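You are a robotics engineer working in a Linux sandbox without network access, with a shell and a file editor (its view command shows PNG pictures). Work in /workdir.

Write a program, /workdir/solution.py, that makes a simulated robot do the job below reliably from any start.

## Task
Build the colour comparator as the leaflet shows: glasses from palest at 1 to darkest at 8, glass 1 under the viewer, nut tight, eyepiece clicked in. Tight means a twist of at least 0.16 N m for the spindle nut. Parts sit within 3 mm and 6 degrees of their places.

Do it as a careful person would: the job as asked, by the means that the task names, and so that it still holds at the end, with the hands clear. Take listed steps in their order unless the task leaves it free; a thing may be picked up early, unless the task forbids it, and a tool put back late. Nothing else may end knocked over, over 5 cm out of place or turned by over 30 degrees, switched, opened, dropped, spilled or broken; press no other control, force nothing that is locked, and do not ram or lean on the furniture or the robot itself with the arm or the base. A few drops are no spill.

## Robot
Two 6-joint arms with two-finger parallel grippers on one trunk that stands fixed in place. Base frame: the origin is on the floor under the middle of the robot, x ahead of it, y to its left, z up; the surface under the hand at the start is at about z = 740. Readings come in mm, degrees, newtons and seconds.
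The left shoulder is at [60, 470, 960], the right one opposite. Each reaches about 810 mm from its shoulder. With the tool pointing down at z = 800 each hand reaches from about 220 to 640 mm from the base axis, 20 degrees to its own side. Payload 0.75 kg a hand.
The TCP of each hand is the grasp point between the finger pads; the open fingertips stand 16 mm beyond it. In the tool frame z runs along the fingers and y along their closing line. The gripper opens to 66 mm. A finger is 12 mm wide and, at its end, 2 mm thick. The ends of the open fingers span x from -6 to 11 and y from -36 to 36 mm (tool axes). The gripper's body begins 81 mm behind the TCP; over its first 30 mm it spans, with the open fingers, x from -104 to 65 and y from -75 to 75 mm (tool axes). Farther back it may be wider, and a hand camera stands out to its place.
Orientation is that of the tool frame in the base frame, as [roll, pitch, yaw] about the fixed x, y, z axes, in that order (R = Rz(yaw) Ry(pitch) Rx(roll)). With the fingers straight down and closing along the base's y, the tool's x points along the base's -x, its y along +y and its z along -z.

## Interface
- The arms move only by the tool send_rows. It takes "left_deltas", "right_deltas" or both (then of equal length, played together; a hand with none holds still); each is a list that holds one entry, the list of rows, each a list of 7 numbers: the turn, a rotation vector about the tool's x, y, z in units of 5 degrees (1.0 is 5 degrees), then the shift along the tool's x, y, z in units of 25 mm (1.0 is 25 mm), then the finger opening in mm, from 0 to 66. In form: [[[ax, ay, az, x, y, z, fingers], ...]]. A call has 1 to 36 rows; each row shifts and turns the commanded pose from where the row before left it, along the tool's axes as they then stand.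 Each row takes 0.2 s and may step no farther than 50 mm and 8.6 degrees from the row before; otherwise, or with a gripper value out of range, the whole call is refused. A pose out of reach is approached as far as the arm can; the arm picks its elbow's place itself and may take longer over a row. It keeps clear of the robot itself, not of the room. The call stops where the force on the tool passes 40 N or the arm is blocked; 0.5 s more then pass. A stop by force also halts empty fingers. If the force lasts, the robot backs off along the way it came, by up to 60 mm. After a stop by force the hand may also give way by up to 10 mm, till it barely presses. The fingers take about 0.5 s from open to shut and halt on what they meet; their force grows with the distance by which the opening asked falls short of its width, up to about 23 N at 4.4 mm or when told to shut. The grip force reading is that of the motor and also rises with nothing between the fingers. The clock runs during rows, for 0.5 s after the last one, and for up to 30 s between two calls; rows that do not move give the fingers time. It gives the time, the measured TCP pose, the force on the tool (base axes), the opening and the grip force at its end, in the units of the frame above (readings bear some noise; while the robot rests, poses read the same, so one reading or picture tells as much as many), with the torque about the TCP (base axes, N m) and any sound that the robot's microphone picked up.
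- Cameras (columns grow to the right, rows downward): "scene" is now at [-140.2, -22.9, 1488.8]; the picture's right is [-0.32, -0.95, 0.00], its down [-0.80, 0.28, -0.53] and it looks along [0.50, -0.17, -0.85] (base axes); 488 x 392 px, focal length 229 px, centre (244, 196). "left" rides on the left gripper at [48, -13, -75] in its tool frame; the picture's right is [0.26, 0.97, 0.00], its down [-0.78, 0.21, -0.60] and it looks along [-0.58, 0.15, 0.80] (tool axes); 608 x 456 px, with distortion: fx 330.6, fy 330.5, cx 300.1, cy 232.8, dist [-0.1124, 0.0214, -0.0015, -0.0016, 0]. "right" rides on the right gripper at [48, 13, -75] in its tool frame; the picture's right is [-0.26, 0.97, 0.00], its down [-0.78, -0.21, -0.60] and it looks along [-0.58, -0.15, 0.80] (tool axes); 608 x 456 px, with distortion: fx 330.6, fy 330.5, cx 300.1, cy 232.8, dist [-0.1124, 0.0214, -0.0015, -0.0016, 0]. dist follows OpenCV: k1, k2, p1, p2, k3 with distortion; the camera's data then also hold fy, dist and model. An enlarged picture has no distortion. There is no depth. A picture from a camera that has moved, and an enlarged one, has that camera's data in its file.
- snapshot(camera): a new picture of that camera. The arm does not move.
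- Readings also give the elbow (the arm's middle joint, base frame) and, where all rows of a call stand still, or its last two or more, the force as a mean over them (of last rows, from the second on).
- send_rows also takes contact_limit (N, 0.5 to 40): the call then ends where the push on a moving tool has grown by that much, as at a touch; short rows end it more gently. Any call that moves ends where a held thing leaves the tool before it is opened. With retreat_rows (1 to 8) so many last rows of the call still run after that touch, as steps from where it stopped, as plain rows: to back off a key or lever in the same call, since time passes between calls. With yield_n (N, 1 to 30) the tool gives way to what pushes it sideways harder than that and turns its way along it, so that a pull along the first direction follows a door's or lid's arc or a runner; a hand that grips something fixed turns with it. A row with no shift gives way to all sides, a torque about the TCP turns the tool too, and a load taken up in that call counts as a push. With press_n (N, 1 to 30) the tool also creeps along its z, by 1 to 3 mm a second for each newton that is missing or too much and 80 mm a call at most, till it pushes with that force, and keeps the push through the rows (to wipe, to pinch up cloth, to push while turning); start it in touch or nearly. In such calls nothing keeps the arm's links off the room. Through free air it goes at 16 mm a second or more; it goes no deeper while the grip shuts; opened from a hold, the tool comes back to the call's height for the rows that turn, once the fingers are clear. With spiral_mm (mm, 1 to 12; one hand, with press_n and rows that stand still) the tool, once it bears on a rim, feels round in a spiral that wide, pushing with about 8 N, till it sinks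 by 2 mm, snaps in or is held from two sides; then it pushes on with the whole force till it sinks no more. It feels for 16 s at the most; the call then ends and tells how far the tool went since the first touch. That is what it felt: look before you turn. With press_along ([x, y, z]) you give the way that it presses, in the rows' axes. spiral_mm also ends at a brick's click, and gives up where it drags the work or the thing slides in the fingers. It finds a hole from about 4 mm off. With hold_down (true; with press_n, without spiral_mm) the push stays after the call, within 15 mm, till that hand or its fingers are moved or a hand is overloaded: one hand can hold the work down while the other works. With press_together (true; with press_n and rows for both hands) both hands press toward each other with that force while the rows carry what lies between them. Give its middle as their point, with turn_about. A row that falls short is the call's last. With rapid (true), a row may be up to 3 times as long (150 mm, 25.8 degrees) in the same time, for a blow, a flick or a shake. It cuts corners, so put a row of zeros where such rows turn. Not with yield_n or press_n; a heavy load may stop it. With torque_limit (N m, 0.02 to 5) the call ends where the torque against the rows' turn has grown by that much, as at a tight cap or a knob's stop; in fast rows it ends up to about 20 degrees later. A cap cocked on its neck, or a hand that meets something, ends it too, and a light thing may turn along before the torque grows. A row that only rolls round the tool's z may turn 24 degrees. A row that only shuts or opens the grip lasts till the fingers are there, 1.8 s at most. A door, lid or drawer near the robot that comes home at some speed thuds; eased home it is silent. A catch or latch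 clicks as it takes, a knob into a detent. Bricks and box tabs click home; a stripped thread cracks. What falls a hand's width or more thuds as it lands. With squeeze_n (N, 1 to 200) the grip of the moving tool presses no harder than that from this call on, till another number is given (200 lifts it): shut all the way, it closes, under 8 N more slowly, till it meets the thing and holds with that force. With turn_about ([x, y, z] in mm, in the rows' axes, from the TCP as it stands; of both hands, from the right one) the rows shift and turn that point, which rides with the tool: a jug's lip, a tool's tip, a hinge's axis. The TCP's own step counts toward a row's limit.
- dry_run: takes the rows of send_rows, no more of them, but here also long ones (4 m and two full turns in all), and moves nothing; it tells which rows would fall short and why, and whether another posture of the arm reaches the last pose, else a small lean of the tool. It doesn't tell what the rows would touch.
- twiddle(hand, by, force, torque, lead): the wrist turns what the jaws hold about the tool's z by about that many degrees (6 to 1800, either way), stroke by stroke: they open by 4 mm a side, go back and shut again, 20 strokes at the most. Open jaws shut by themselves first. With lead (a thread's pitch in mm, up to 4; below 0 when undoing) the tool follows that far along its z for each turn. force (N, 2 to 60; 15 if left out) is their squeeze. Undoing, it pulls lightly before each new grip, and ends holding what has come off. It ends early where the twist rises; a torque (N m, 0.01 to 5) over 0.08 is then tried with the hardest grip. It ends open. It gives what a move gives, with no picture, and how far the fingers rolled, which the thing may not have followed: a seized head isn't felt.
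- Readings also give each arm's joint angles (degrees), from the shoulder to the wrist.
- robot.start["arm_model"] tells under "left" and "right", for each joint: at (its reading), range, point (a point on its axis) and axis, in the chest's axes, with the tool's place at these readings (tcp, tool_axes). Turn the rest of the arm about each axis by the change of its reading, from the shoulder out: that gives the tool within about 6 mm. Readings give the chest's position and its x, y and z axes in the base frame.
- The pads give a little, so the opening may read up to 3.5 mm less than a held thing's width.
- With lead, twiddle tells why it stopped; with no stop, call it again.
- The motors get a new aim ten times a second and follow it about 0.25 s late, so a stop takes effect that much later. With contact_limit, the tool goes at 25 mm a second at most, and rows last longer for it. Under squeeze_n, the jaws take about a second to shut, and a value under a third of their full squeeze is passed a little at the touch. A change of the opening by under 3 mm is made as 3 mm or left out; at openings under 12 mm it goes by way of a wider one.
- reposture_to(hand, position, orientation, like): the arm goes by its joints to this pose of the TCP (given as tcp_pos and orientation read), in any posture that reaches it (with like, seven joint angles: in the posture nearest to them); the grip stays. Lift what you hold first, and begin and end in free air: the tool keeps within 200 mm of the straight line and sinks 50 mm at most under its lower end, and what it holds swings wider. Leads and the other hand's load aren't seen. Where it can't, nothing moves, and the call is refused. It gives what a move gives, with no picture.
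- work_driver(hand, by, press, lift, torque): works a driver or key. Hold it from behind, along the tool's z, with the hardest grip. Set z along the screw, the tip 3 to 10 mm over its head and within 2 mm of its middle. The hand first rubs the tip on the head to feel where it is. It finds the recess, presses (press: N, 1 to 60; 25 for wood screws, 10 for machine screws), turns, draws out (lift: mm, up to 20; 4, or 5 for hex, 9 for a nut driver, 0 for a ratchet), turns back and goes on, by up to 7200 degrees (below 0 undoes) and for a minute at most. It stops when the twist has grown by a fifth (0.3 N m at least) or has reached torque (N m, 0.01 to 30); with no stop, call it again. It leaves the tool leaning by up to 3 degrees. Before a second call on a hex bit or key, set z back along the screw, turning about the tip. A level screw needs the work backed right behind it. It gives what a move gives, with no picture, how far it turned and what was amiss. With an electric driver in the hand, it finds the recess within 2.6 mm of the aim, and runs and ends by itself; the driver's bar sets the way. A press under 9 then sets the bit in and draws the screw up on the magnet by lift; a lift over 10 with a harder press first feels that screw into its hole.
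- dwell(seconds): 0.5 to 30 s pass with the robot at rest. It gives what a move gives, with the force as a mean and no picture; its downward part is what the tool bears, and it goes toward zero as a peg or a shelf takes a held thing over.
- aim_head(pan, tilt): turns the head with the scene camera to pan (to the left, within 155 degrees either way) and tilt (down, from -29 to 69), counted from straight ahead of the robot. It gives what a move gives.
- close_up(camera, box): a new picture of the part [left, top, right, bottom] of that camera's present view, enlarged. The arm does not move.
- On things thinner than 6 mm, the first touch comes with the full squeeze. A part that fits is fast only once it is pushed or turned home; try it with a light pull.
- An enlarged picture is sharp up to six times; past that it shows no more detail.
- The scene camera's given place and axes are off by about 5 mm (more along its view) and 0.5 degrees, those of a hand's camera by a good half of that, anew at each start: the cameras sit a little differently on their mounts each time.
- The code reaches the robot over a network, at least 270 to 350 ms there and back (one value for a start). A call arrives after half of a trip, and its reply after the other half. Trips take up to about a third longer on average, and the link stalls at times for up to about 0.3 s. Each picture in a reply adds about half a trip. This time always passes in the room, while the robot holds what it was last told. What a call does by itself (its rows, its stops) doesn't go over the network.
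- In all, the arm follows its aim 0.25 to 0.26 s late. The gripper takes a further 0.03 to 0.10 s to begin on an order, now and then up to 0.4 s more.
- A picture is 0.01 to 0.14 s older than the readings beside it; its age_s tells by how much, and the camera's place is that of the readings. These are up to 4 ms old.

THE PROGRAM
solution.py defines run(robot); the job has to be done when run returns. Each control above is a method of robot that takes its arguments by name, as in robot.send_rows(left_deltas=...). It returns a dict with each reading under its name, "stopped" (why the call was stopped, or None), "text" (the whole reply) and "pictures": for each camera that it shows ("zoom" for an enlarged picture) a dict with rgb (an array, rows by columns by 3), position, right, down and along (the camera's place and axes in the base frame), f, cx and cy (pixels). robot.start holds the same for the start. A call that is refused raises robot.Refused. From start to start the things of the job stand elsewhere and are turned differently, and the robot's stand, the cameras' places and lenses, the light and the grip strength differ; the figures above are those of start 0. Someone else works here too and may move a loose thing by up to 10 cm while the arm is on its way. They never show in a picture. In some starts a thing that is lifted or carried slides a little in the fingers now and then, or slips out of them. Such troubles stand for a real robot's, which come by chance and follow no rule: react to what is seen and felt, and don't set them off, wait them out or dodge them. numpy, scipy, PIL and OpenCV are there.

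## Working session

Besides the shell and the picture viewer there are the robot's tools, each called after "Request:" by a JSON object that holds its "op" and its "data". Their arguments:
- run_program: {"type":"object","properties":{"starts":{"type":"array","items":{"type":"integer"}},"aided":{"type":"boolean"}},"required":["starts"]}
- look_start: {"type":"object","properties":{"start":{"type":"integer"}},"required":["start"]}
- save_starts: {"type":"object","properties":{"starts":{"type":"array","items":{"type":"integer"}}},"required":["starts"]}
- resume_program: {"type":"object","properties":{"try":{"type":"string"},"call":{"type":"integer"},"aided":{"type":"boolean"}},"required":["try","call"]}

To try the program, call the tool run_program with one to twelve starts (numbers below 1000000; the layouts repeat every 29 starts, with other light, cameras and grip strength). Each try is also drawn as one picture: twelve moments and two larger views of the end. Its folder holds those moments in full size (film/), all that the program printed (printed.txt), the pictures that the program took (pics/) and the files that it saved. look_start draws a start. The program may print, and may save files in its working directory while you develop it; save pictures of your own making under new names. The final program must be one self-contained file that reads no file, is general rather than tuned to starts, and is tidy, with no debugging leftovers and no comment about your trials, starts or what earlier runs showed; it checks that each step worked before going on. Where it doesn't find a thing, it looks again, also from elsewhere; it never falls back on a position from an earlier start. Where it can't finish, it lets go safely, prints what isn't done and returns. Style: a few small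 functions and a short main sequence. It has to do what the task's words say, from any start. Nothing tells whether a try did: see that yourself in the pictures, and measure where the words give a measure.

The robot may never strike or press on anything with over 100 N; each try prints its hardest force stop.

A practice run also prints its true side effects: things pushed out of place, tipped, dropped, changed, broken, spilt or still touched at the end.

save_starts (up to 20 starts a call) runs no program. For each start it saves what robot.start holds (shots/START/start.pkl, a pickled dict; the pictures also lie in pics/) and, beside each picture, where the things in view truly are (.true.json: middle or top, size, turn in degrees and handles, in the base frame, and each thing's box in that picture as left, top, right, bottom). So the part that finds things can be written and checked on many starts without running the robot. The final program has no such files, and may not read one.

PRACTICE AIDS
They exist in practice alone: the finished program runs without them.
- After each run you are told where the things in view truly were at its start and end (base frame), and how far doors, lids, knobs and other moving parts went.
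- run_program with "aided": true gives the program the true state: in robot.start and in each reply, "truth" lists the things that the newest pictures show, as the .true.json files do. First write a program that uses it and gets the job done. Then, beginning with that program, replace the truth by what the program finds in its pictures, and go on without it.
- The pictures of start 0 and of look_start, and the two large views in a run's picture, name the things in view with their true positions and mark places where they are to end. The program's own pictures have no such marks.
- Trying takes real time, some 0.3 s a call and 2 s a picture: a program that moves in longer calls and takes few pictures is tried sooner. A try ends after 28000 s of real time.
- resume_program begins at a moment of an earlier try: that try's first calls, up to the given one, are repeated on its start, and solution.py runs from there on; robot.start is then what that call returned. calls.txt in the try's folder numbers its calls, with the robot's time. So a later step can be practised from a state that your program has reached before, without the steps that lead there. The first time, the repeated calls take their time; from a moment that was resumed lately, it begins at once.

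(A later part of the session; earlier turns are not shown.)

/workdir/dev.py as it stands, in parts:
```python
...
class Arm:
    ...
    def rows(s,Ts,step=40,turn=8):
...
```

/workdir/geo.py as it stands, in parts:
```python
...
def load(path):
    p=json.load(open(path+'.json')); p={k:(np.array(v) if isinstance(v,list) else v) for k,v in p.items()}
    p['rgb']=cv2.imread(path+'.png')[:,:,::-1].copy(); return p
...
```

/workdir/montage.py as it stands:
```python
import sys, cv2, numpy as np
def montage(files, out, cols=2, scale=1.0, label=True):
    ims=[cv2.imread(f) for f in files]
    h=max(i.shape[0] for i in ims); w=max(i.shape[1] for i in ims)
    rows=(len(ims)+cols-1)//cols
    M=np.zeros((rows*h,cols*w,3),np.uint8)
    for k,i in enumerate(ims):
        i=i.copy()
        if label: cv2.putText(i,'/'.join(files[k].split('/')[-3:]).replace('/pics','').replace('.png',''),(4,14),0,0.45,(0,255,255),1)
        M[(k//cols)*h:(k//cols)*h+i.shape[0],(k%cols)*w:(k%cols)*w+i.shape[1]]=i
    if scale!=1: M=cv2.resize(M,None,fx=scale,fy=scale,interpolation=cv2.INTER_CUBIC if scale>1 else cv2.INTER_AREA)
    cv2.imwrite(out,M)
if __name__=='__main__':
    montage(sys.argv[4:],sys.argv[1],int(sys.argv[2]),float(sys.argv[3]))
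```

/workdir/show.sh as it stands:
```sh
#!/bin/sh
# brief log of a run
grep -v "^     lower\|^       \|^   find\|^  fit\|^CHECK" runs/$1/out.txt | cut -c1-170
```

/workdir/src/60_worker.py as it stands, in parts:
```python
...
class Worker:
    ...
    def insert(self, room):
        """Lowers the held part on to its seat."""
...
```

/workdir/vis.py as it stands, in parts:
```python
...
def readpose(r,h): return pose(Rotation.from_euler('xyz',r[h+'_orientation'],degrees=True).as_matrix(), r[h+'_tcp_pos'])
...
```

```bash
cd /workdir && awk '/STEP mount_cream/{f=1} f' runs/035_start8/out.txt | grep -v "^       \|^   find" | cut -c1-180 | head -90; sh show.sh 035_start8 | head -40
```

```text
STEP mount_cream clock 360.3 call 207 real 588 cpu 41
  glance []
  route cream right (24, 0) cost 0.5 + 0.6 None
  fit038 cream    share 0.89 n 106 inn [-0.4 -1.3 -0.  -0.3  0.   0. ] sd [4.3 4.3 2.3 1.2 1.2 3.2] 0.1s
     lower 24.700000000000003 [-1.23  1.06 -2.89 -0.14  0.32 -0.17] [-14.3 -13.4   2.7]
     lower 14.700000000000003 [-0.13  2.15  1.62  0.13 -0.11  0.09] [1.7 2.6 4.8]
     lower 8 [-1.13 -0.05 -2.19 -0.69  0.22  0.23] [-13.6 -13.1   4.4]
     lower 3 [ 0.17  0.55  0.31 -0.48  0.   -0.07] [-5.8 -5.6  3.7]
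     lower 0.3 [ 0.67 -0.45  0.31 -0.82 -0.17 -0.03] [-9.1 -9.4  4.7]
  fit039 cream    share 0.88 n 81 inn [ 0.9  0.2  0.1 -0.  -0.   0.2] sd [0.8 1.  1.  1.3 1.1 1.4] 0.1s
  fit040 wheel    share 0.96 n 373 inn [ 0.5 -0.5  0.  -0.2 -0.  -0. ] sd [4.4 4.2 1.8 0.4 0.5 3. ] 0.3s
     lower 12 [ 0.37 -0.03  0.67  0.2  -0.37 -0.02] [2.4 0.9 4.4]
     lower 8 [-0.63 -0.44 -0.63  0.06 -0.05  0.06] [-3.9 -2.   3.9]
     lower 5 [-0.43 -0.44 -0.83 -0.03  0.01  0.06] [-4.8 -2.9  3.8]
     lower 2.5 [-0.63 -0.35 -2.23 -0.14  0.2  -0.  ] [-8.4 -4.   3.3]
     lower 3 [-0.03  0.14  1.12  0.02  0.08 -0.01] [-4.7 -2.9  4.1]
     lower 0.5 [ 1.28  0.93  2.83  0.24 -0.3   0.01] [ 0.3 -0.9  5.3]
     lower -1.5 [0.08 1.03 0.93 0.1  0.02 0.09] [-3.1 -0.6  4. ]
  fit041 wheel    share 0.96 n 379 inn [-0.4 -0.2  0.2 -0.1 -0.  -3.3] sd [4.2 4.2 1.2 0.4 0.4 3. ] 0.3s
  fit042 cream    share 0.94 n 70 inn [ 0.2 -0.4 -0.  -0.1 -0.   0. ] sd [1.5 1.5 3.  2.5 2.5 3. ] 0.3s
  seat cream [-0.43  0.04 -0.03] tilt 0.1 yaw -165.0
   truth cream [522.0, -163.0, 796.0] yaw -102.0 tilt 0 [789.0, 803.0]
CHECKPOINT mount_cream call 235
STEP mount_yellow clock 400.9 call 235 real 650 cpu 43
  glance []
  route yellow right (24, 0) cost 1.2 + 0.6 None
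  fit043 yellow   share 0.90 n 104 inn [-0.2 -0.9 -0.1 -0.2  0.1  0. ] sd [4.3 4.3 2.6 1.2 1.2 3.2] 0.1s
     lower 24.700000000000003 [-1.66 -0.1  -2.13  0.25  0.27  0.04] [-0.7 -0.4  4.1]
     lower 14.700000000000003 [-0.47 -0.1  -1.04 -0.05  0.04  0.08] [-11.3 -12.2   4.7]
     lower 8 [ 0.93  0.89  0.47  0.29 -0.34  0.03] [-3.5 -3.4  3.9]
     lower 3 [ 0.64  0.59  0.47  0.21 -0.28  0.03] [-1.9 -2.4  3.4]
     lower 0.3 [-1.46 -0.42 -3.44 -0.18  0.36 -0.05] [-16.6 -18.1   4.3]
  fit044 yellow   share 0.91 n 77 inn [ 1.2  0.5 -0.6  0.2 -0.2  0.1] sd [0.8 1.  1.  1.3 1.1 1.4] 0.1s
  fit045 wheel    share 0.97 n 277 inn [ 0.3 -0.2  0.1 -0.2 -0.  -0. ] sd [4.3 4.2 1.8 0.4 0.5 3. ] 0.3s
     lower 12 [-1.07 -0.24 -0.55  0.11 -0.11  0.19] [1.7 1.2 3.6]
     lower 8 [-2.17 -0.25 -1.75  0.14  0.31  0.15] [-7.7 -4.   3.7]
     lower 5 [ 0.93 -0.45  0.75  0.2  -0.5  -0.23] [-4.2 -3.4  2.9]
     lower 2.5 [ 0.73 -0.26  1.45  0.17 -0.37 -0.29] [-2.8 -1.1  3.9]
     lower 0.5 [ 1.23  0.03  0.95  0.29 -0.56 -0.34] [3.5 1.  5. ]
     lower 3 [-0.56  1.01  0.1   0.45 -0.12  0.16] [-0.5 -1.4  4.5]
     lower 0.5 [-0.86  0.61  0.9   0.24 -0.09  0.22] [-8.3 -4.   6.6]
     lower -1.5 [ 0.34  0.02  2.5   0.13 -0.24 -0.06] [-6.8 -4.   7.7]
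  fit046 wheel    share 0.48 n 265 inn [-0.5 -0.1  0.1 -0.1 -0.1 -4.3] sd [4.2 4.2 1.2 0.4 0.4 3. ] 0.2s
  fit047 wheel    share 0.37 n 442 inn [-3.  -0.2 -0.4  0.3 -0.6 -3.4] sd [4.7 4.4 2.9 0.5 0.5 3. ] 0.3s
  fit048 wheel    share 0.38 n 464 inn [-3.  -0.1  0.9 -0.  -0.5 -2.3] sd [4.9 4.3 3.  0.4 0.5 3. ] 0.4s
  fit049 wheel    share 0.39 n 462 inn [-2.6  0.4 -0.1  0.2 -0.1 -4.8] sd [4.7 4.6 2.9 0.5 0.5 3. ] 0.3s
TROUBLE the yellow does not sit right
TROUBLE neither hand can get at the yellow
  fit050          share 0.97 n 66 inn [-2.  -0.6 -1.5  0.2  0.1 -0.2] sd [3.5 3.5 3.5 0.4 0.4 0.4] 0.0s
  fit051 base     share 0.95 n 386 inn [ 0.5 -4.5  0.7 -1.4 -0.3  2. ] sd [13.  12.5  6.3  2.2  1.9  4.2] 1.4s
  fit052 base     share 0.83 n 407 inn [ 2.3 -2.2  1.5 -0.1 -0.6 -0.5] sd [3.3 2.3 3.2 0.7 0.6 0.5] 0.6s
  fit053 base     share 0.78 n 396 inn [ 0.1  0.4 -0.   0.   0.1 -0. ] sd [0.8 0.6 0.8 0.3 0.3 0.2] 0.3s
  fit054 base     share 0.75 n 423 inn [ 0.7  0.  -0.3  0.2 -0.4 -0.1] sd [1.4 1.7 1.7 0.4 0.4 0.3] 0.5s
  fit055 base     share 0.76 n 357 inn [ 1.2  0.5  0.3 -0.1 -0.1 -0. ] sd [1.5 1.  1.2 0.3 0.3 0.3] 0.4s
  fit056          share 0.98 n 66 inn [ 2.4  0.  -0.8 -0.   0.2 -0. ] sd [3.5 3.5 3.5 0.4 0.4 0.4] 0.0s
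  fit057 base     share 0.88 n 416 inn [-0.7 -8.6  4.9 -1.4 -0.   0.5] sd [ 9.2  8.8 11.3  2.4  3.   2.8] 1.2s
  fit058 base     share 0.76 n 312 inn [ 0.6  1.   0.4  0.7  0.2 -0.2] sd [1.7 2.  2.2 0.5 0.5 0.4] 0.6s
  fit059 base     share 0.81 n 338 inn [ 0.6 -0.5 -0.3  0.2 -0.2  0. ] sd [1.1 1.1 0.8 0.3 0.3 0.3] 0.4s
  fit060 base     share 0.77 n 338 inn [-2.8 -3.2 -2.6 -0.5  0.2 -0.6] sd [1.4 1.4 1.6 0.3 0.3 0.4] 0.6s
  fit061 base     share 0.85 n 429 inn [ 0.5 -0.9  1.2 -0.6 -0.2 -0.1] sd [1.2 1.4 1.6 0.3 0.3 0.3] 0.5s
  glance []
TROUBLE neither hand can get at the yellow
TROUBLE neither hand can get at the yellow
  fit062          share 1.00 n 66 inn [-2.  -0.5 -1.5  0.2  0.1 -0.2] sd [3.5 3.5 3.5 0.4 0.4 0.4] 0.0s
  fit063 base     share 0.75 n 431 inn [ 0.8  1.7  0.6 -0.7 -1.6  2.3] sd [12.3 10.7  7.1  2.   2.2  4.4] 1.3s
  fit064 base     share 0.81 n 365 inn [ 4.3 -4.5  0.8 -0.6 -0.3 -0.7] sd [4.1 7.4 4.  1.2 0.8 0.9] 0.3s
  fit065 base     share 0.93 n 377 inn [-4.2  1.4 -0.9 -0.1  0.6  0.2] sd [2.7 2.4 2.1 0.5 0.5 0.3] 0.4s
  fit066 base     share 0.82 n 425 inn [ 0.3 -0.5  0.8  0.1 -0.1  0. ] sd [2.5 1.7 2.8 0.3 0.4 0.3] 0.4s
  fit067 base     share 0.77 n 395 inn [ 0.3  0.3 -0.1 -0.   0.  -0. ] sd [0.7 0.5 0.7 0.2 0.2 0.2] 0.3s
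  fit068          share 1.00 n 66 inn [ 2.4  0.  -0.9 -0.1  0.2 -0. ] sd [3.5 3.5 3.5 0.4 0.4 0.4] 0.0s
  fit069 base     share 0.75 n 366 inn [ -3.3 -10.8   3.2  -1.7  -0.   -0.1] sd [ 8.2 10.2 12.1  2.6  2.4  3.2] 1.5s
  fit070 base     share 0.83 n 366 inn [ 0.4  0.6  1.  -0.2  0.1 -0.2] sd [3.7 2.9 4.1 0.7 0.6 0.8] 0.5s
  fit071 base     share 0.90 n 367 inn [-1.4  0.6 -0.5  0.2  0.2 -0.1] sd [1.7 1.5 1.3 0.4 0.4 0.3] 0.4s
  fit072 base     share 0.75 n 307 inn [ 0.2  0.8  0.7  0.3  0.2 -0.2] sd [1.  1.2 1.7 0.3 0.3 0.3] 0.5s
  fit073 base     share 0.75 n 350 inn [-0.2 -0.2 -0.   0.1  0.1 -0.1] sd [0.6 0.7 0.7 0.2 0.2 0.2] 0.3s
  glance []
TROUBLE neither hand can get at the yellow
TROUBLE neither hand can get at the yellow
   truth yellow [560.0, -156.0, 796.0] yaw -127.0 tilt 0 [789.0, 803.0]
CHECKPOINT mount_yellow call 529
STEP withdraw clock 992.5 call 529 real 1406 cpu 95
STEP withdraw clock 992.5 call 529 real 1406 cpu 95
STEP get_bearings clock 0.0 call 0 real 0 cpu 1
  offsets [array([ 0.17,  0.02,  0.09,  0.24, -0.42,  2.25]), array([ 0.34,  0.01, -0.1 ,  0.18,  1.41,  1.15])] head [-8.28 -7.96  3.76 -0.26  0.15  0.16] [ 539.32 -186.
STEP place_base clock 90.6 call 39 real 137 cpu 10
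  tow [-40   0] cost 13.2, staying inf []
  tow [0 0] cost 7.9, staying 7.9 []
   truth base [507.0, -195.0, 792.0] yaw 179.0 tilt 0 [740.0, 844.0]
STEP mount_filter clock 133.9 call 74 real 249 cpu 27
  glance []
  route filter right (0, 0) cost 0.0 + 0.0 None
  seat filter [0.66 0.27 1.94] tilt 1.5 yaw -160.0
   truth filter [506.0, -194.0, 776.0] yaw -169.0 tilt 0 [770.0, 783.0]
STEP mount_wheel clock 180.3 call 100 real 303 cpu 29
  glance []
  route wheel left (-36, 0) cost 4.4 + 7.0 (array([333.,  35., 740.]), 0)
  route wheel right (0, 0) cost 0.2 + 0.0 None
  seat wheel [-0.47 -0.4  -0.12] tilt 0.1 yaw -143.9
   truth wheel [547.0, -196.0, 795.0] yaw -145.0 tilt 0 [785.0, 804.0]
STEP turn_wheel_True clock 285.4 call 157 real 468 cpu 35
  seat wheel [-0.35 -0.45 -0.06] tilt 0.2 yaw -143.9
  tab [ 0  0  0  0 23  0  0  0]
  seat wheel [-0.39 -0.15  0.07] tilt 0.2 yaw 0.3
  tab [19  0  0  0  0  0  0  0]
   truth base [507.0, -195.0, 792.0] yaw 179.0 tilt 0 [740.0, 844.0]
   truth wheel [547.0, -196.0, 795.0] yaw 179.0 tilt 0 [785.0, 804.0]
STEP mount_white clock 314.4 call 177 real 518 cpu 39
  glance []
  route white right (24, 0) cost 1.6 + 0.6 None
  seat white [-0.19  0.34  0.09] tilt 0.1 yaw -160.0
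   truth white [507.0, -193.0, 796.0] yaw 101.0 tilt 0 [789.0, 803.0]
STEP mount_cream clock 360.3 call 207 real 588 cpu 41
  glance []
  route cream right (24, 0) cost 0.5 + 0.6 None
  seat cream [-0.43  0.04 -0.03] tilt 0.1 yaw -165.0
   truth cream [522.0, -163.0, 796.0] yaw -102.0 tilt 0 [789.0, 803.0]
STEP mount_yellow clock 400.9 call 235 real 650 cpu 43
  glance []
  route yellow right (24, 0) cost 1.2 + 0.6 None
TROUBLE the yellow does not sit right
TROUBLE neither hand can get at the yellow
  glance []
```

```bash
cd /workdir && cat > calls2.py <<'E'
"""calls2.py run first last: the hand's readings call by call"""
import sys; sys.path.insert(0,'/workdir')
from vis import *
C=pickle.load(open(f'runs/{sys.argv[1]}/calls.pkl','rb'))
for d in C:
    if int(sys.argv[2])<=d['n']<=int(sys.argv[3]):
        r=d['reply']; a=d['args']
        if d['name']!='send_rows': print(d['n'],d['name'],a.get('camera')); continue
        side='right' if 'right_deltas' in a else 'left'; T=readpose(r,side); rows=a[side+'_deltas'][0]
        print(d['n'],side[0],'%2d'%len(rows),'open %.0f'%rows[-1][6],T[:3,3].round(1),np.array(r[side+'_joint angles'])[[0,1,3,4,5,6]].round(1),'w',r[side+'_width'],'F',r[side+'_contact_force'],'Mz',r[side+'_moment'][2],(r['stopped'] or '')[:60],r.get('heard') or '',{k:v for k,v in a.items() if 'deltas' not in k} or '')
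E
python calls2.py 035_start8 252 262; echo; awk '/STEP mount_nut/{f=1} f' runs/035_start12/out.txt | grep -v "^       \|^   find" | cut -c1-180 | head -32; awk '/STEP mount_nut/{f=1} f' runs/035_start14/out.txt | grep -v "^       \|^   find" | cut -c1-180 | head -60
```

```text
252 close_up right
253 r  1 open 0 [ 552.  -156.4  827.4] [ 29.3  41.3  75.4  13.9  42.8 -35.5] w 18.3 F [1.7, 1.2, 3.6] Mz 0.05   
254 r  1 open 0 [ 550.9 -156.4  822.2] [ 29.3  41.8  75.6  14.2  42.5 -35.7] w 18.3 F [-7.7, -4.0, 3.7] Mz 0.09   
255 r  1 open 0 [ 554.  -156.6  821.7] [ 29.3  42.   75.5  13.8  41.5 -35.4] w 18.3 F [-4.2, -3.4, 2.9] Mz 0.09   
256 r  1 open 0 [ 553.8 -156.4  819.9] [ 29.3  42.2  75.5  14.   41.4 -35.4] w 18.3 F [-2.8, -1.1, 3.9] Mz 0.06   
257 r  1 open 0 [ 554.3 -156.1  817.4] [ 29.3  42.4  75.7  14.1  40.8 -35.5] w 18.3 F [3.5, 1.0, 5.0] Mz 0.06   
258 r  1 open 0 [ 552.5 -155.1  813.3] [ 29.3  42.8  75.7  14.9  40.8 -36.4] w 18.3 F [-0.5, -1.4, 4.5] Mz 0.05   
259 r  1 open 0 [ 552.2 -155.5  811.6] [ 29.3  43.   75.8  14.8  40.8 -36.5] w 18.3 F [-8.3, -4.0, 6.6] Mz -0.01   
260 r  1 open 0 [ 553.4 -156.1  811.2] [ 29.3  43.   75.7  14.4  40.5 -36.1] w 18.3 F [-6.8, -4.0, 7.7] Mz 0.08   
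261 r  2 open 0 [ 553.9 -156.2  811.3] [ 29.3  43.   75.7  14.4  40.5 -36.2] w 18.3 F [-8.2, -3.2, -0.8] Mz -0.04   
262 r  1 open 30 [ 554.6 -155.3  811.9] [ 29.3  43.   75.7  14.6  40.2 -36.4] w 30.4 F [5.3, 2.8, 0.6] Mz 0.04   

STEP mount_nut clock 723.9 call 409 real 1210 cpu 57
  glance [('shield', 0.03)]
  route nut right (0, 0) cost 0.0 + 1.9 None
  fit080 nut      share 0.86 n 93 inn [ 0.5 -0.9 -1.6 -0.2  0.2  0. ] sd [4.2 4.2 1.6 0.9 0.9 3.1] 0.1s
     lower 27.5 [-0.52  1.06  1.71  0.13 -0.26  0.1 ] [2.2 5.2 4.6]
     lower 17.5 [-1.11  0.14 -0.67  0.22 -0.3  -0.01] [2.  5.4 3.4]
     lower 8 [-1.8  -1.67 -2.34 -0.64 -0.02 -0.  ] [ -9.1 -16.8   3.7]
     lower 3 [-0.01 -1.65 -1.73 -0.62 -0.46  0.01] [ -4.9 -10.3   4.2]
     lower 0.3 [ 0.48 -0.55 -0.79 -0.26 -0.62 -0.2 ] [ -5.  -12.2   3.1]
  fit081 nut      share 0.90 n 82 inn [ 0.2 -0.4 -0.2  0.  -0.2  0. ] sd [0.7 1.1 1.  1.4 0.9 1.5] 0.1s
  fit082 base     share 0.87 n 161 inn [-0.3 -2.   0.7  0.  -0.  -0. ] sd [4.3 4.2 1.3 0.4 0.4 3. ] 0.3s
     lower 12 [-1.06  1.16  1.99  0.22 -0.33  0.56] [22.1 21.  -0.3]
     lower 8 [ 0.74  0.67  2.71  0.22 -0.86  0.26] [4.4 5.3 4.4]
     lower 5 [ 0.94  0.57  2.8   0.09 -0.81  0.26] [4.8 3.5 3.6]
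     lower 2.5 [-0.36 -0.55 -1.96 -0.44 -0.26 -0.15] [-13.1 -12.    0. ]
     lower 0.5 [ 0.14 -0.15 -1.96 -0.35 -0.22 -0.16] [-0.1  0.   2.1]
  fit083 base     share 1.00 n 39 inn [ 0.6  2.3  0.5  0.1 -0.  -0. ] sd [4.2 4.2 1.2 0.4 0.4 3. ] 0.3s
  fit084 nut      share 0.51 n 92 inn [ 0.3  4.  -5.2 -1.9  0.4 -0. ] sd [1.5 1.5 3.  2.5 2.5 3. ] 0.5s
  fit085 base     share 0.77 n 296 inn [-1.3  0.2 -0.6  0.1 -0.   0.1] sd [5.3 5.2 5.3 0.6 0.6 3. ] 0.7s
  fit086 nut      share 0.44 n 101 inn [-1.3  0.1 -7.9 -0.5  0.1 -0. ] sd [1.5 1.5 3.  2.5 2.5 3. ] 0.4s
  fit087 base     share 0.81 n 390 inn [ 0.9  0.  -1.   0.2 -0.3 -0. ] sd [4.5 4.3 1.9 0.4 0.4 3. ] 0.5s
  fit088 nut      share 0.51 n 96 inn [ 1.3  0.3  3.5 -1.6 -0.  -0. ] sd [1.5 1.5 3.  2.5 2.5 3. ] 0.5s
  fit089 base     share 0.73 n 313 inn [ 0.8 -0.1 -0.   0.1 -0.3 -0. ] sd [4.4 4.4 1.6 0.4 0.4 3. ] 0.5s
  fit090 nut      share 0.48 n 96 inn [-0.7  0.8 -1.8 -0.3 -0.2 -0. ] sd [1.5 1.5 3.  2.5 2.5 3. ] 0.5s
TROUBLE the nut does not sit right
  route shield right (0, 0) cost 0.0 + 5.4 (array([ 310., -420.,  740.]), 0)
  fit091 shield   share 0.72 n 156 inn [ 0.6 -1.1 -0.8  0.  -0.  -0. ] sd [4.2 4.2 1.7 0.7 0.7 3.1] 0.1s
     lower 36.0 [ 0.22  0.18  1.05  1.03 -0.76  0.12] [ 8.8 11.7 -3. ]
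     lower 26.0 [-0.16  0.86  2.65  1.09 -0.56  0.01] [3.3 2.3 4.7]
     lower 8 [-0.04 -0.13  1.38  0.16 -0.07  0.  ] [-0.2 -1.2  4.7]
     lower 3 [-0.23  0.36 -0.53  0.02  0.07 -0.1 ] [-4.3 -4.4  2.4]
     lower 0.3 [-0.62  0.46 -0.04 -0.06  0.27 -0.01] [-3.2 -1.3  4. ]
STEP mount_nut clock 946.7 call 566 real 1490 cpu 83
  glance [('eyepiece', 0.025)]
  route nut right (0, 0) cost 0.0 + 0.6 None
  fit096 nut      share 0.85 n 93 inn [ 0.3  1.  -2.4 -0.3  0.2  0. ] sd [4.5 4.4 1.9 0.9 0.9 3.1] 0.1s
     lower 27.5 [ 0.25  1.13  1.25  0.76 -0.52  0.02] [1.9 1.8 4. ]
     lower 17.5 [ 0.4  -0.17 -0.06  0.4  -0.31  0.01] [0.4 1.  4. ]
     lower 8 [ 0.26  0.32  0.46  0.4  -0.18 -0.1 ] [ 0.2 -0.2  3.7]
     lower 3 [-0.9  -0.78 -0.65  0.18  0.16  0.19] [-4.6 -3.5  3.8]
     lower 0.3 [-0.59 -0.69 -0.45  0.18  0.16  0.19] [-1.7 -2.6  5. ]
   [578] send_rows STOPPED: stopped in row 6 (right hand): the held thing left the tool; the commanded pose is now the measured one
TROUBLE stopped in row 6 (right hand): the held thing left the tool; the commanded pose is now the measured one
  route nut right (0, 0) cost 1.5 + 2.1 None
  fit097 nut      share 0.71 n 93 inn [ 3.3  0.5 -5.2 -0.3  0.4 -0. ] sd [4.4 4.2 1.7 0.9 0.9 3.1] 0.1s
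     lower 27.5 [ 0.43  0.92  0.96  0.39 -0.54  0.31] [1.5 2.6 4. ]
     lower 17.5 [-0.57  0.03 -1.05  0.1  -0.12  0.19] [-2.  -0.8  5.1]
     lower 8 [ 0.21  0.32  1.19  0.23 -0.27  0.08] [1.2 0.9 3.9]
     lower 3 [ 0.47  0.41 -0.3   0.22 -0.28  0.07] [0.8 1.7 4.4]
     lower 0.3 [ 0.39  0.31  0.11  0.22 -0.28  0.07] [0.9 1.1 4.8]
  fit098 nut      share 0.83 n 75 inn [ 0.8 -0.2 -2.3  0.1 -0.1 -0.4] sd [1.  0.8 1.  1.1 1.2 1.5] 0.2s
  fit099 base     share 0.96 n 77 inn [ 1.5  1.1  3.1  0.3 -0.2  0.1] sd [4.7 4.4 2.8 0.5 0.5 3. ] 0.4s
     lower 12 [ 0.11  0.07  2.    0.66 -0.54 -0.28] [20.7 15.2 -0.6]
     lower 8 [-0.28 -0.12  1.08  0.45 -0.2   0.11] [-13.9  -9.6  -0.7]
     lower 5 [ 0.43  0.38  1.59  0.52 -0.27  0.11] [-2.9 -1.   1.5]
     lower 2.5 [ 0.52 -0.23  0.39  0.38 -0.26 -0.09] [-11.6  -9.3   0.1]
     lower 0.5 [ 0.63 -0.13  1.69  0.38 -0.26 -0.1 ] [3.8 3.3 3.7]
     lower 0.5 [ 1.13  0.07  1.4   0.45 -0.34 -0.1 ] [4.2 2.8 4.5]
     lower -1.5 [-1.46 -0.01 -1.33  0.31  0.51  0.19] [-11.3  -9.1  -0.9]
  fit100 base     share 0.76 n 166 inn [ 0.6  0.4 -0.2 -0.1  0.  -0. ] sd [4.3 4.2 1.4 0.4 0.4 3. ] 0.4s
  fit101 nut      share 0.57 n 92 inn [ 1.3  2.2 -4.7 -2.2  1.1  0. ] sd [1.5 1.5 3.  2.5 2.5 3. ] 0.5s
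  seat nut [-0.47 -2.49 -4.68] tilt 2.4 yaw -160.0
   truth nut [489.0, -146.0, 814.0] yaw -140.0 tilt 178 [806.0, 822.0]
CHECKPOINT mount_nut call 617
STEP tighten clock 1023.4 call 617 real 1603 cpu 91
  glance []
  fit102 base     share 0.85 n 163 inn [ 0.5 -0.9  0.5 -0.1 -0.  -0. ] sd [4.2 4.2 1.2 0.4 0.4 3. ] 0.3s
  fit103 base     share 0.86 n 166 inn [ 0.1  0.2  0.  -0.  -0.  -0. ] sd [4.2 4.2 1.2 0.4 0.4 3. ] 0.3s
     lower 27.5 [-0.15  0.9   3.38  1.02 -1.28 -0.03] [21.1 15.2 -0.7]
     lower 17.5 [ 0.08 -0.88 -1.7  -0.01 -0.39 -0.03] [-18.  -12.8  -0.9]
     lower 8 [ 0.08  0.51  1.34  0.38 -0.52 -0.05] [4.5 3.3 4.3]
     lower 3 [ 0.39 -0.38  1.52  0.09 -0.4   0.24] [-4.1 -2.4  3.3]
     lower 0.3 [-0.2   0.42  0.43  0.22 -0.01  0.04] [-5.2 -4.2  2.5]
TROUBLE the fingers have not shut on the nut
  fit104 base     share 0.85 n 165 inn [ 0.2 -0.3  0.2 -0.1 -0.   0. ] sd [4.2 4.1 1.1 0.4 0.4 3. ] 0.3s
     lower 27.5 [ 1.03  0.26  2.32  0.75 -1.15  0.17] [20.1 14.9  0.1]
     lower 17.5 [ 0.55  0.76  0.33  0.78 -0.76  0.25] [-1.4 -1.4  2.8]
     lower 8 [ 0.36 -0.03 -0.21  0.32 -0.32  0.34] [-14.  -10.8  -0.8]
     lower 3 [-0.74 -0.81 -1.06 -0.24  0.24 -0.05] [-12.3  -9.9   1.1]
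     lower 0.3 [ 0.38 -0.01 -1.85 -0.14  0.23 -0.16] [-3.4 -2.9  2.4]
TROUBLE the fingers have not shut on the nut
  fit105          share 1.00 n 66 inn [1.3 0.3 0.9 0.  0.2 0.1] sd [3.5 3.5 3.5 0.4 0.4 0.4] 0.0s
  fit106 base     share 0.85 n 319 inn [-7.1  2.3 -2.4 -0.9 -1.2  4.2] sd [12.4 10.5  7.4  1.9  2.3  4.3] 1.1s
  fit107 base     share 0.61 n 294 inn [ 2.5 -6.2 -2.3 -0.9 -0.1 -0.7] sd [4.1 6.9 4.  1.2 0.7 0.9] 0.4s
  fit108 base     share 0.85 n 212 inn [ 1.3 -0.5  1.7 -0.5 -0.3 -0.1] sd [2.7 2.6 2.2 0.5 0.5 0.3] 0.3s
  fit109 base     share 0.83 n 326 inn [-0.8 -0.1 -1.1  0.   0.1  0.1] sd [2.3 2.1 3.  0.4 0.4 0.3] 0.4s
  fit110 base     share 0.78 n 302 inn [ 0.1 -0.3 -0.1 -0.   0.1 -0. ] sd [0.7 0.6 0.7 0.2 0.2 0.2] 0.3s
  fit111          share 0.98 n 66 inn [ 3.1 -1.5 -2.4  0.1  0.1 -0.2] sd [3.5 3.5 3.5 0.4 0.4 0.4] 0.0s
  fit112 base     share 0.81 n 306 inn [-1.2 -2.3  0.9 -0.9 -0.5  1.2] sd [ 8.1  9.4 10.   2.4  2.2  3.5] 1.1s
  fit113 base     share 0.88 n 352 inn [ 1.7 -0.1  1.2 -0.4 -0.3  0.1] sd [2.9 2.4 2.9 0.6 0.5 0.6] 0.5s
  fit114 base     share 0.89 n 311 inn [-2.9  1.4 -0.8  0.3  0.5 -0.2] sd [1.8 1.6 1.3 0.4 0.4 0.3] 0.5s
  fit115 base     share 0.73 n 318 inn [ 0.7 -0.3  0.4  0.1 -0.1  0.2] sd [1.2 1.5 2.  0.3 0.3 0.3] 0.5s
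```

```bash
cd /workdir && python calls2.py 035_start12 424 437; python calls2.py 035_start14 576 580; python calls2.py 035_start8 262 264; python montage.py tmp/m.png 3 0.8 runs/035_start12/fit081.jpg runs/035_start12/fit083.jpg runs/035_start12/fit085.jpg runs/035_start12/fit087.jpg runs/035_start14/fit097.jpg runs/035_start14/fit098.jpg runs/035_start14/fit100.jpg runs/035_start14/fit096.jpg runs/035_start8/fit046.jpg
```

```text
424 close_up right
425 r  2 open 0 [478.1 -77.7 865.4] [ 43.3  53.5  41.3  -0.5  85.8 -68.6] w 26.9 F [22.1, 21.0, -0.3] Mz -0.02   
426 r  2 open 0 [479.9 -78.2 862.1] [ 43.3  53.4  42.2  -0.9  84.7 -68.3] w 26.9 F [4.4, 5.3, 4.4] Mz 0.05   
427 r  1 open 0 [480.1 -78.3 859.2] [ 43.3  53.7  42.2  -0.9  84.4 -68.3] w 26.9 F [4.8, 3.5, 3.6] Mz 0.0   
428 r  1 open 0 [478.8 -79.4 852. ] [ 43.3  54.4  42.2  -0.9  84.6 -67.9] w 26.9 F [-13.1, -12.0, 0.0] Mz 0.04   
429 r  1 open 0 [479.3 -79.  849. ] [ 43.3  54.7  42.2  -0.8  84.2 -67.9] w 26.9 F [-0.1, 0.0, 2.1] Mz -0.03   
430 r 26 open 0 [479.7 -78.2 848.6] [ 43.2  54.8  42.1  -0.6  84.  134.7] w 26.9 F [4.4, 4.6, 4.3] Mz 0.02   {'torque_limit': 0.2}
431 r  2 open 0 [479.7 -78.2 848.6] [ 43.2  54.8  42.   -0.6  84.1 134.9] w 26.9 F [-9.2, -8.6, -3.9] Mz -0.02   
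432 r  1 open 39 [479.9 -78.1 849. ] [ 43.2  54.8  42.   -0.6  84.1 134.9] w 39.0 F [-9.5, -8.3, -3.2] Mz -0.02   
433 r  5 open 39 [481.  -77.8 883.8] [ 43.2  53.9  37.   -0.6  89.7 135.1] w 39.0 F [-4.6, -5.3, -7.2] Mz 0.0   
434 close_up right
435 r 20 open 66 [ 372.9 -174.9  932.2] [ 43.4   1.1 121.2  -0.3  24.    4.4] w 65.9 F [7.9, 9.4, -0.8] Mz 0.05   
436 close_up right
437 r 11 open 66 [ 400.3 -161.   963.7] [ 33.3   9.6 101.4  27.1  51.9  14.8] w 65.9 F [-11.5, -5.2, -3.2] Mz -0.11   
576 r  1 open 39 [ 340.6 -216.3  759.5] [ 42.3  28.8 112.8  -0.5  39.8  -2.1] w 39.0 F [-1.7, -2.6, 5.0] Mz 0.0   
577 r  1 open 0 [ 340.7 -216.3  759.2] [ 42.3  28.8 112.8  -0.5  39.8  -2.1] w 26.8 F [-2.3, -1.6, 5.9] Mz -0.02   
578 r  8 open 0 [ 340.5 -217.5  842.5] [ 42.2  17.6 110.7  -0.5  53.4  -2. ] w 0.0 F [3.0, 3.0, 1.5] Mz 0.02 stopped in row 6 (right hand): the held thing left the tool;  
579 r  2 open 0 [ 339.7 -218.2  842.4] [ 42.2  17.6 110.7  -0.5  53.7  -2. ] w 0.0 F [-2.1, -2.0, -3.9] Mz -0.02   
580 r  1 open 12 [ 340.2 -218.5  842.6] [ 42.2  17.6 110.6  -0.7  53.7  -1.8] w 12.0 F [0.1, -1.7, -2.4] Mz -0.01   
262 r  1 open 30 [ 554.6 -155.3  811.9] [ 29.3  43.   75.7  14.6  40.2 -36.4] w 30.4 F [5.3, 2.8, 0.6] Mz 0.04   
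263 r  5 open 30 [ 554.5 -155.7  840.1] [ 29.3  40.4  74.6  13.4  44.  -35.2] w 30.4 F [1.5, 1.2, -7.1] Mz -0.08   
264 close_up right
```

View /workdir/tmp/m.png

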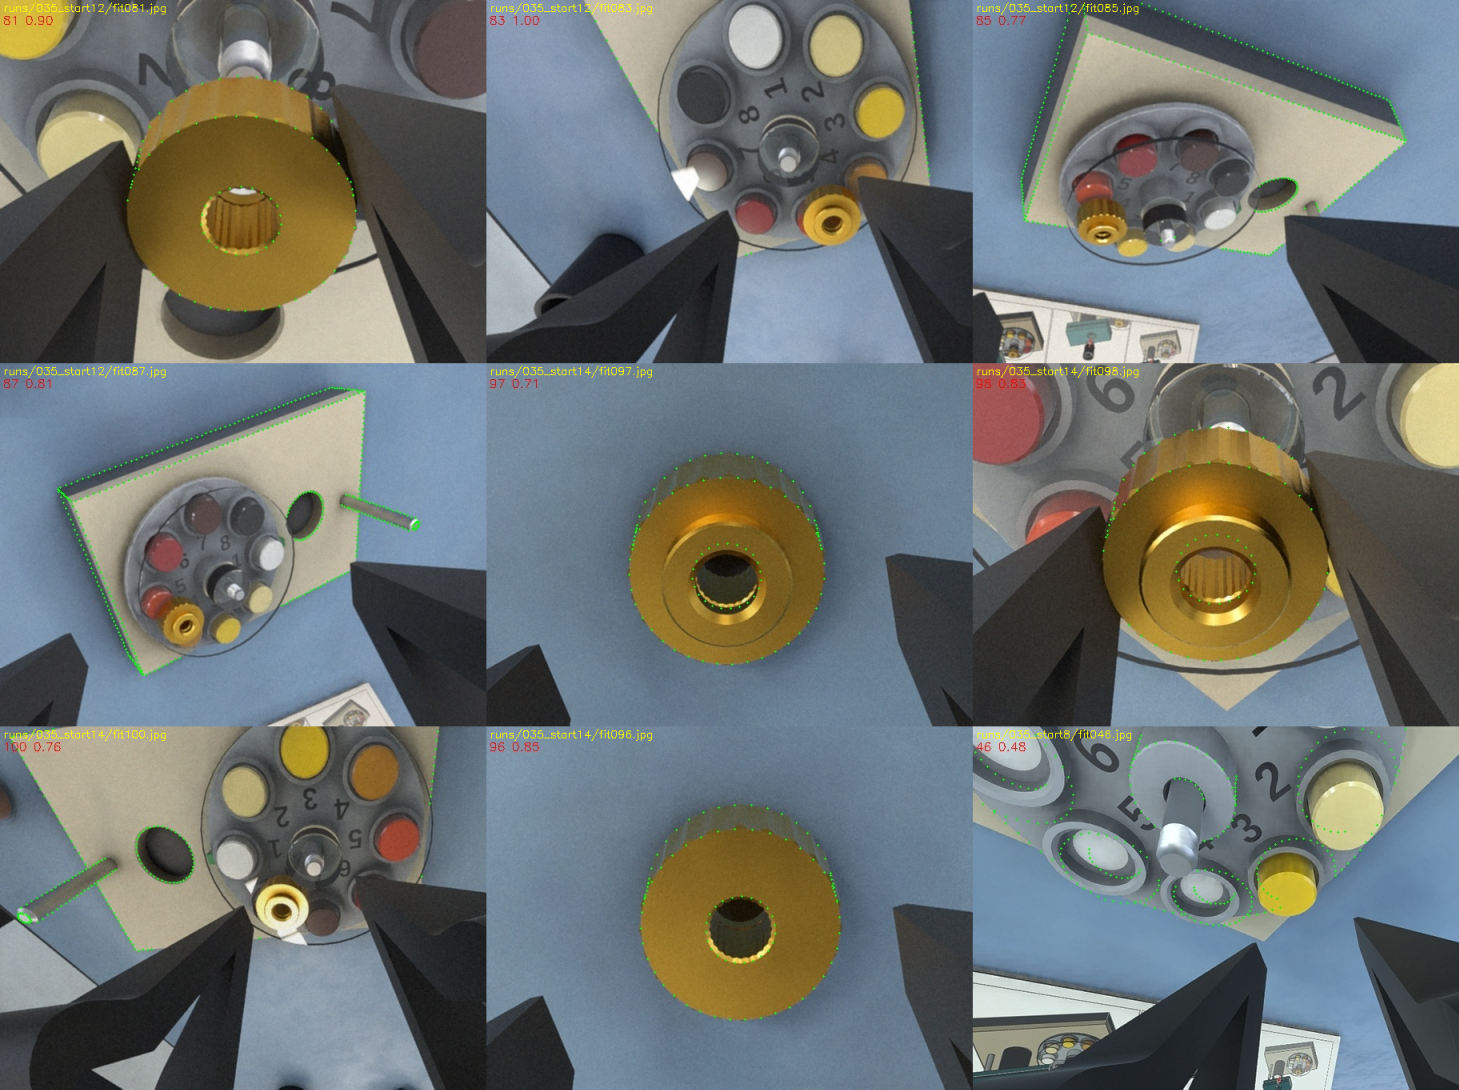

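```bash
cd /workdir && f() { grep -v "^       \|^   find" runs/035_start$1/out.txt | grep -B$2 -A1 "^TROUBLE" | cut -c1-165; echo "======= $1"; }; f 15 9; f 9 12; 
```

```text
     lower 12 [-1.24  0.77  0.43  0.52  0.49  0.43] [-0.8 -1.6  3.1]
     lower 8 [ 0.54 -0.47 -0.41  0.19  0.06  0.21] [3.2 4.5 3.9]
     lower 5 [ 0.26 -0.76 -1.6   0.16  0.17 -0.  ] [-4.7 -7.8  1.6]
     lower 2.5 [-0.31  0.08 -3.19  0.52  0.39 -0.05] [5.6 8.7 5.6]
     lower 3 [-0.54  0.09  1.79  0.49  0.22  0.48] [ -9.3 -11.8   3. ]
     lower 0.5 [-0.17  0.93  3.91  0.68  0.1   0.19] [5.2 7.6 9. ]
     lower -1.5 [-0.    1.26  5.5   0.83  0.12 -0.05] [-13.2 -18.1   5.4]
     lower -1.5 [-0.24  1.4   4.85  0.26 -0.09 -0.03] [-15.  -20.5   5.1]
   [516] send_rows STOPPED: stopped in row 2 (right hand): the force on the tool passed its limit at 40 N (the readings are from after the stop); the commanded pose 
TROUBLE stopped in row 2 (right hand): the force on the tool passed its limit at 40 N (the readings are from after the stop); the commanded pose is now the measured 
  fit086 cover    share 0.22 n 138 inn [-0.4 -0.1  0.7 -0.7  0.8  0. ] sd [1.  0.8 1.  1.1 1.3 1.4] 0.4s
--
     lower 3 [ 1.   -0.09  0.09 -0.5  -0.52 -0.34] [ -8.1 -17.4   1.1]
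     lower 0.5 [ 0.91  0.29  1.49 -0.53 -0.43 -0.45] [ -8.9 -16.6   2.6]
     lower -1.5 [ 0.91  0.25  3.42 -0.46 -0.17 -0.44] [ -6.6 -11.5   4.5]
     lower -1.5 [ 0.96 -0.    2.94 -0.77 -0.08 -0.44] [-10.3 -20.2   2.9]
     lower 3 [ 3.62  0.28  8.65  0.56 -0.05 -0.21] [ 0.3 -1.7 16.1]
     lower 0.5 [ 3.89  0.32 10.78  0.57  0.33  0.19] [-4.1 -9.2 20.2]
     lower -1.5 [ 3.56  0.34 12.39  0.71  0.85  0.4 ] [ -6.4 -14.8  23.7]
     lower -1.5 [ 3.7   0.3  11.62  0.95  2.23  0.94] [-12.2 -30.1  23.3]
   [574] send_rows STOPPED: stopped in row 4 (right hand): the force on the tool passed its limit at 40 N (the readings are from after the stop); the commanded pose 
TROUBLE stopped in row 4 (right hand): the force on the tool passed its limit at 40 N (the readings are from after the stop); the commanded pose is now the measured 
  fit092 cover    share 0.30 n 115 inn [-0.  -0.8 -0.2 -0.5 -0.4  0.3] sd [0.5 1.2 1.1 1.5 1.  1.3] 0.5s
--
     lower 2.5 [-0.14  0.05  1.26  0.51 -0.21  0.29] [-3.6 -5.8  3.1]
     lower 0.5 [-0.36 -0.26 -1.01  0.31 -0.12  0.27] [ -8.9 -16.3   1.4]
     lower 3 [ 0.25  0.32  0.59  0.33 -0.   -0.02] [-13.3 -22.8   0.9]
     lower 0.5 [ 0.46  0.42  3.02  0.26 -0.07 -0.07] [-10.9 -17.    4.2]
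     lower -1.5 [ 0.64  0.54  4.92  0.33 -0.14 -0.06] [-10.3 -15.    6.2]
     lower -1.5 [ 1.97  0.84  4.47  0.18 -0.4   0.  ] [-2.1 -5.1  8.5]
     lower -1.5 [ 1.3  -0.64  2.62 -0.16  0.13  0.11] [-5.8 -9.4 10.5]
     lower 3 [ 1.81 -0.02  8.51  0.28  0.06 -0.34] [-10.5 -19.4  17.8]
   [658] send_rows STOPPED: stopped in row 1 (right hand): the force on the tool passed its limit at 40 N (the readings are from after the stop); the commanded pose 
TROUBLE stopped in row 1 (right hand): the force on the tool passed its limit at 40 N (the readings are from after the stop); the commanded pose is now the measured 
  fit109 cover    share 0.54 n 118 inn [ 0.4 -5.2  0.5 -6.5 -0.7  0.9] sd [0.4 1.2 1.  1.5 0.8 1.4] 0.5s
======= 15
     lower 28 [-0.62  1.45  0.5   0.16 -0.69  0.11] [-14.1  16.    2.3]
     lower 8 [-0.35  1.07  1.42  0.43 -0.26  0.32] [-13.   12.3   4. ]
     lower 3 [ 0.74 -0.12  0.93  0.14 -0.53  0.28] [-4.7  7.1  2.9]
     lower 0.3 [ 1.38 -0.97  1.64 -0.08 -0.73  0.25] [0.7 0.3 3.7]
  tow [-80 -40] cost 8.7, staying inf []
  fit025 base     share 0.87 n 223 inn [-0.9  0.2  0.8  0.  -0.2 -0.3] sd [4.3 4.3 1.7 0.4 0.4 3. ] 0.5s
     lower 38 [ 0.19 -0.79 -0.63  0.74 -0.25  0.23] [15.2 19.  -3.8]
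     lower 28 [ 0.43  1.38  2.09  1.21 -0.12  0.09] [-1.3 -1.3  2.9]
     lower 8 [-0.09 -0.68 -3.35 -0.02  0.41  0.2 ] [-12.8 -15.9   2.4]
     lower 3 [ 0.22  0.31 -1.65  0.12  0.43  0.12] [-13.8 -17.3   1.6]
     lower 0.3 [-0.1   0.13 -0.05 -0.14  0.74  0.15] [-13.8 -16.8   2.2]
   [231] send_rows STOPPED: stopped in row 7 (right hand): the held thing left the tool; the commanded pose is now the measured one
TROUBLE stopped in row 7 (right hand): the held thing left the tool; the commanded pose is now the measured one
  tow [-80 -20] cost 9.9, staying inf []
--
     lower 0.3 [-1.04  0.95 -1.22  0.18  0.43 -0.07] [-13.8   3.9   6. ]
  fit034 base     share 1.00 n 20 inn [ 1.9 -1.1  0.4 -0.  -0.   0.1] sd [4.4 4.4 1.7 0.4 0.4 3. ] 0.5s
  fit035 wheel    share 0.91 n 366 inn [ 0.8  0.2 -0.1 -0.2 -0.5  0.6] sd [1.2 0.5 1.1 1.  1.5 1.3] 0.8s
     lower 12 [-1.35 -0.33 -1.01 -0.2  -0.5  -0.12] [ 0.  -2.1  3.5]
     lower 8 [-0.73 -2.75  1.56 -0.69 -0.49 -0.58] [-1.1  1.1  3. ]
     lower 5 [ 0.05  0.71 -1.55  0.2  -0.31 -0.16] [-5.9 11.1  1.3]
     lower 2.5 [ 0.46  1.17 -1.74  0.55 -0.35 -0.24] [-6.4 15.9  1.1]
     lower 3 [ 0.72 -0.43  1.84  0.12 -0.32 -0.23] [-4.   7.8  3.5]
     lower 0.5 [-0.38 -0.42  3.81 -0.26 -0.19  0.13] [-9.2 19.4  5.9]
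     lower -1.5 [-0.29 -0.74  5.44 -0.06 -0.35  0.04] [-11.1  19.7   8.3]
     lower -1.5 [-0.31 -1.2   5.31  0.18 -0.82  0.16] [-6.2  7.2 11.7]
     lower -1.5 [-1.31 -1.04  3.9   0.86 -2.41  0.41] [-9.3 13.1 12.2]
TROUBLE the wheel does not go in
  fit036 wheel    share 0.90 n 362 inn [ 0.3  0.1 -0.2  2.5 -1.9  1.3] sd [0.6 1.1 1.1 1.4 1.1 1.3] 1.0s
--
     lower 3 [ 1.09 -0.24  0.02  0.51  0.95  0.37] [ -9.7 -11.5  -2.3]
     lower 0.5 [ 1.19 -0.24  2.32  0.51  0.95  0.27] [-5.7 -7.5  2.2]
     lower -1.5 [ 1.79 -0.34  1.84  0.51  1.16  0.45] [-4.3 -5.3  2.9]
  fit125 base     share 1.00 n 22 inn [ 0.2  0.7  0.1  0.  -0.  -0. ] sd [4.3 4.3 1.5 0.4 0.4 3. ] 0.3s
  fit126 viewer   share 0.77 n 145 inn [-0.4 -1.2 -0.3 -0.2 -0.   0.3] sd [1.5 1.5 3.  2.5 2.5 3. ] 0.6s
  seat viewer [-1.26 -0.26 -0.27] tilt 0.2 yaw 0.3
   truth viewer [429.0, 45.0, 848.0] yaw 61.0 tilt 0 [835.0, 861.0]
CHECKPOINT mount_viewer call 894
STEP mount_eyepiece clock 1551.1 call 894 real 2268 cpu 161
  glance []
  route eyepiece right (90, 0) cost 0.0 + 13.3 (array([ 421., -231.,  754.]), 88)
  fit127 eyepiece share 0.00 n 152 inn [ 0.  0.  0.  0.  0. -0.] sd [4.4 4.2 1.8 0.8 0.9 3.1] 0.1s
TROUBLE the eyepiece is not where it was
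  route eyepiece right (-48, 0) cost 2.3 + 7.4 (array([ 366., -140.,  739.]), 0)
======= 9
```

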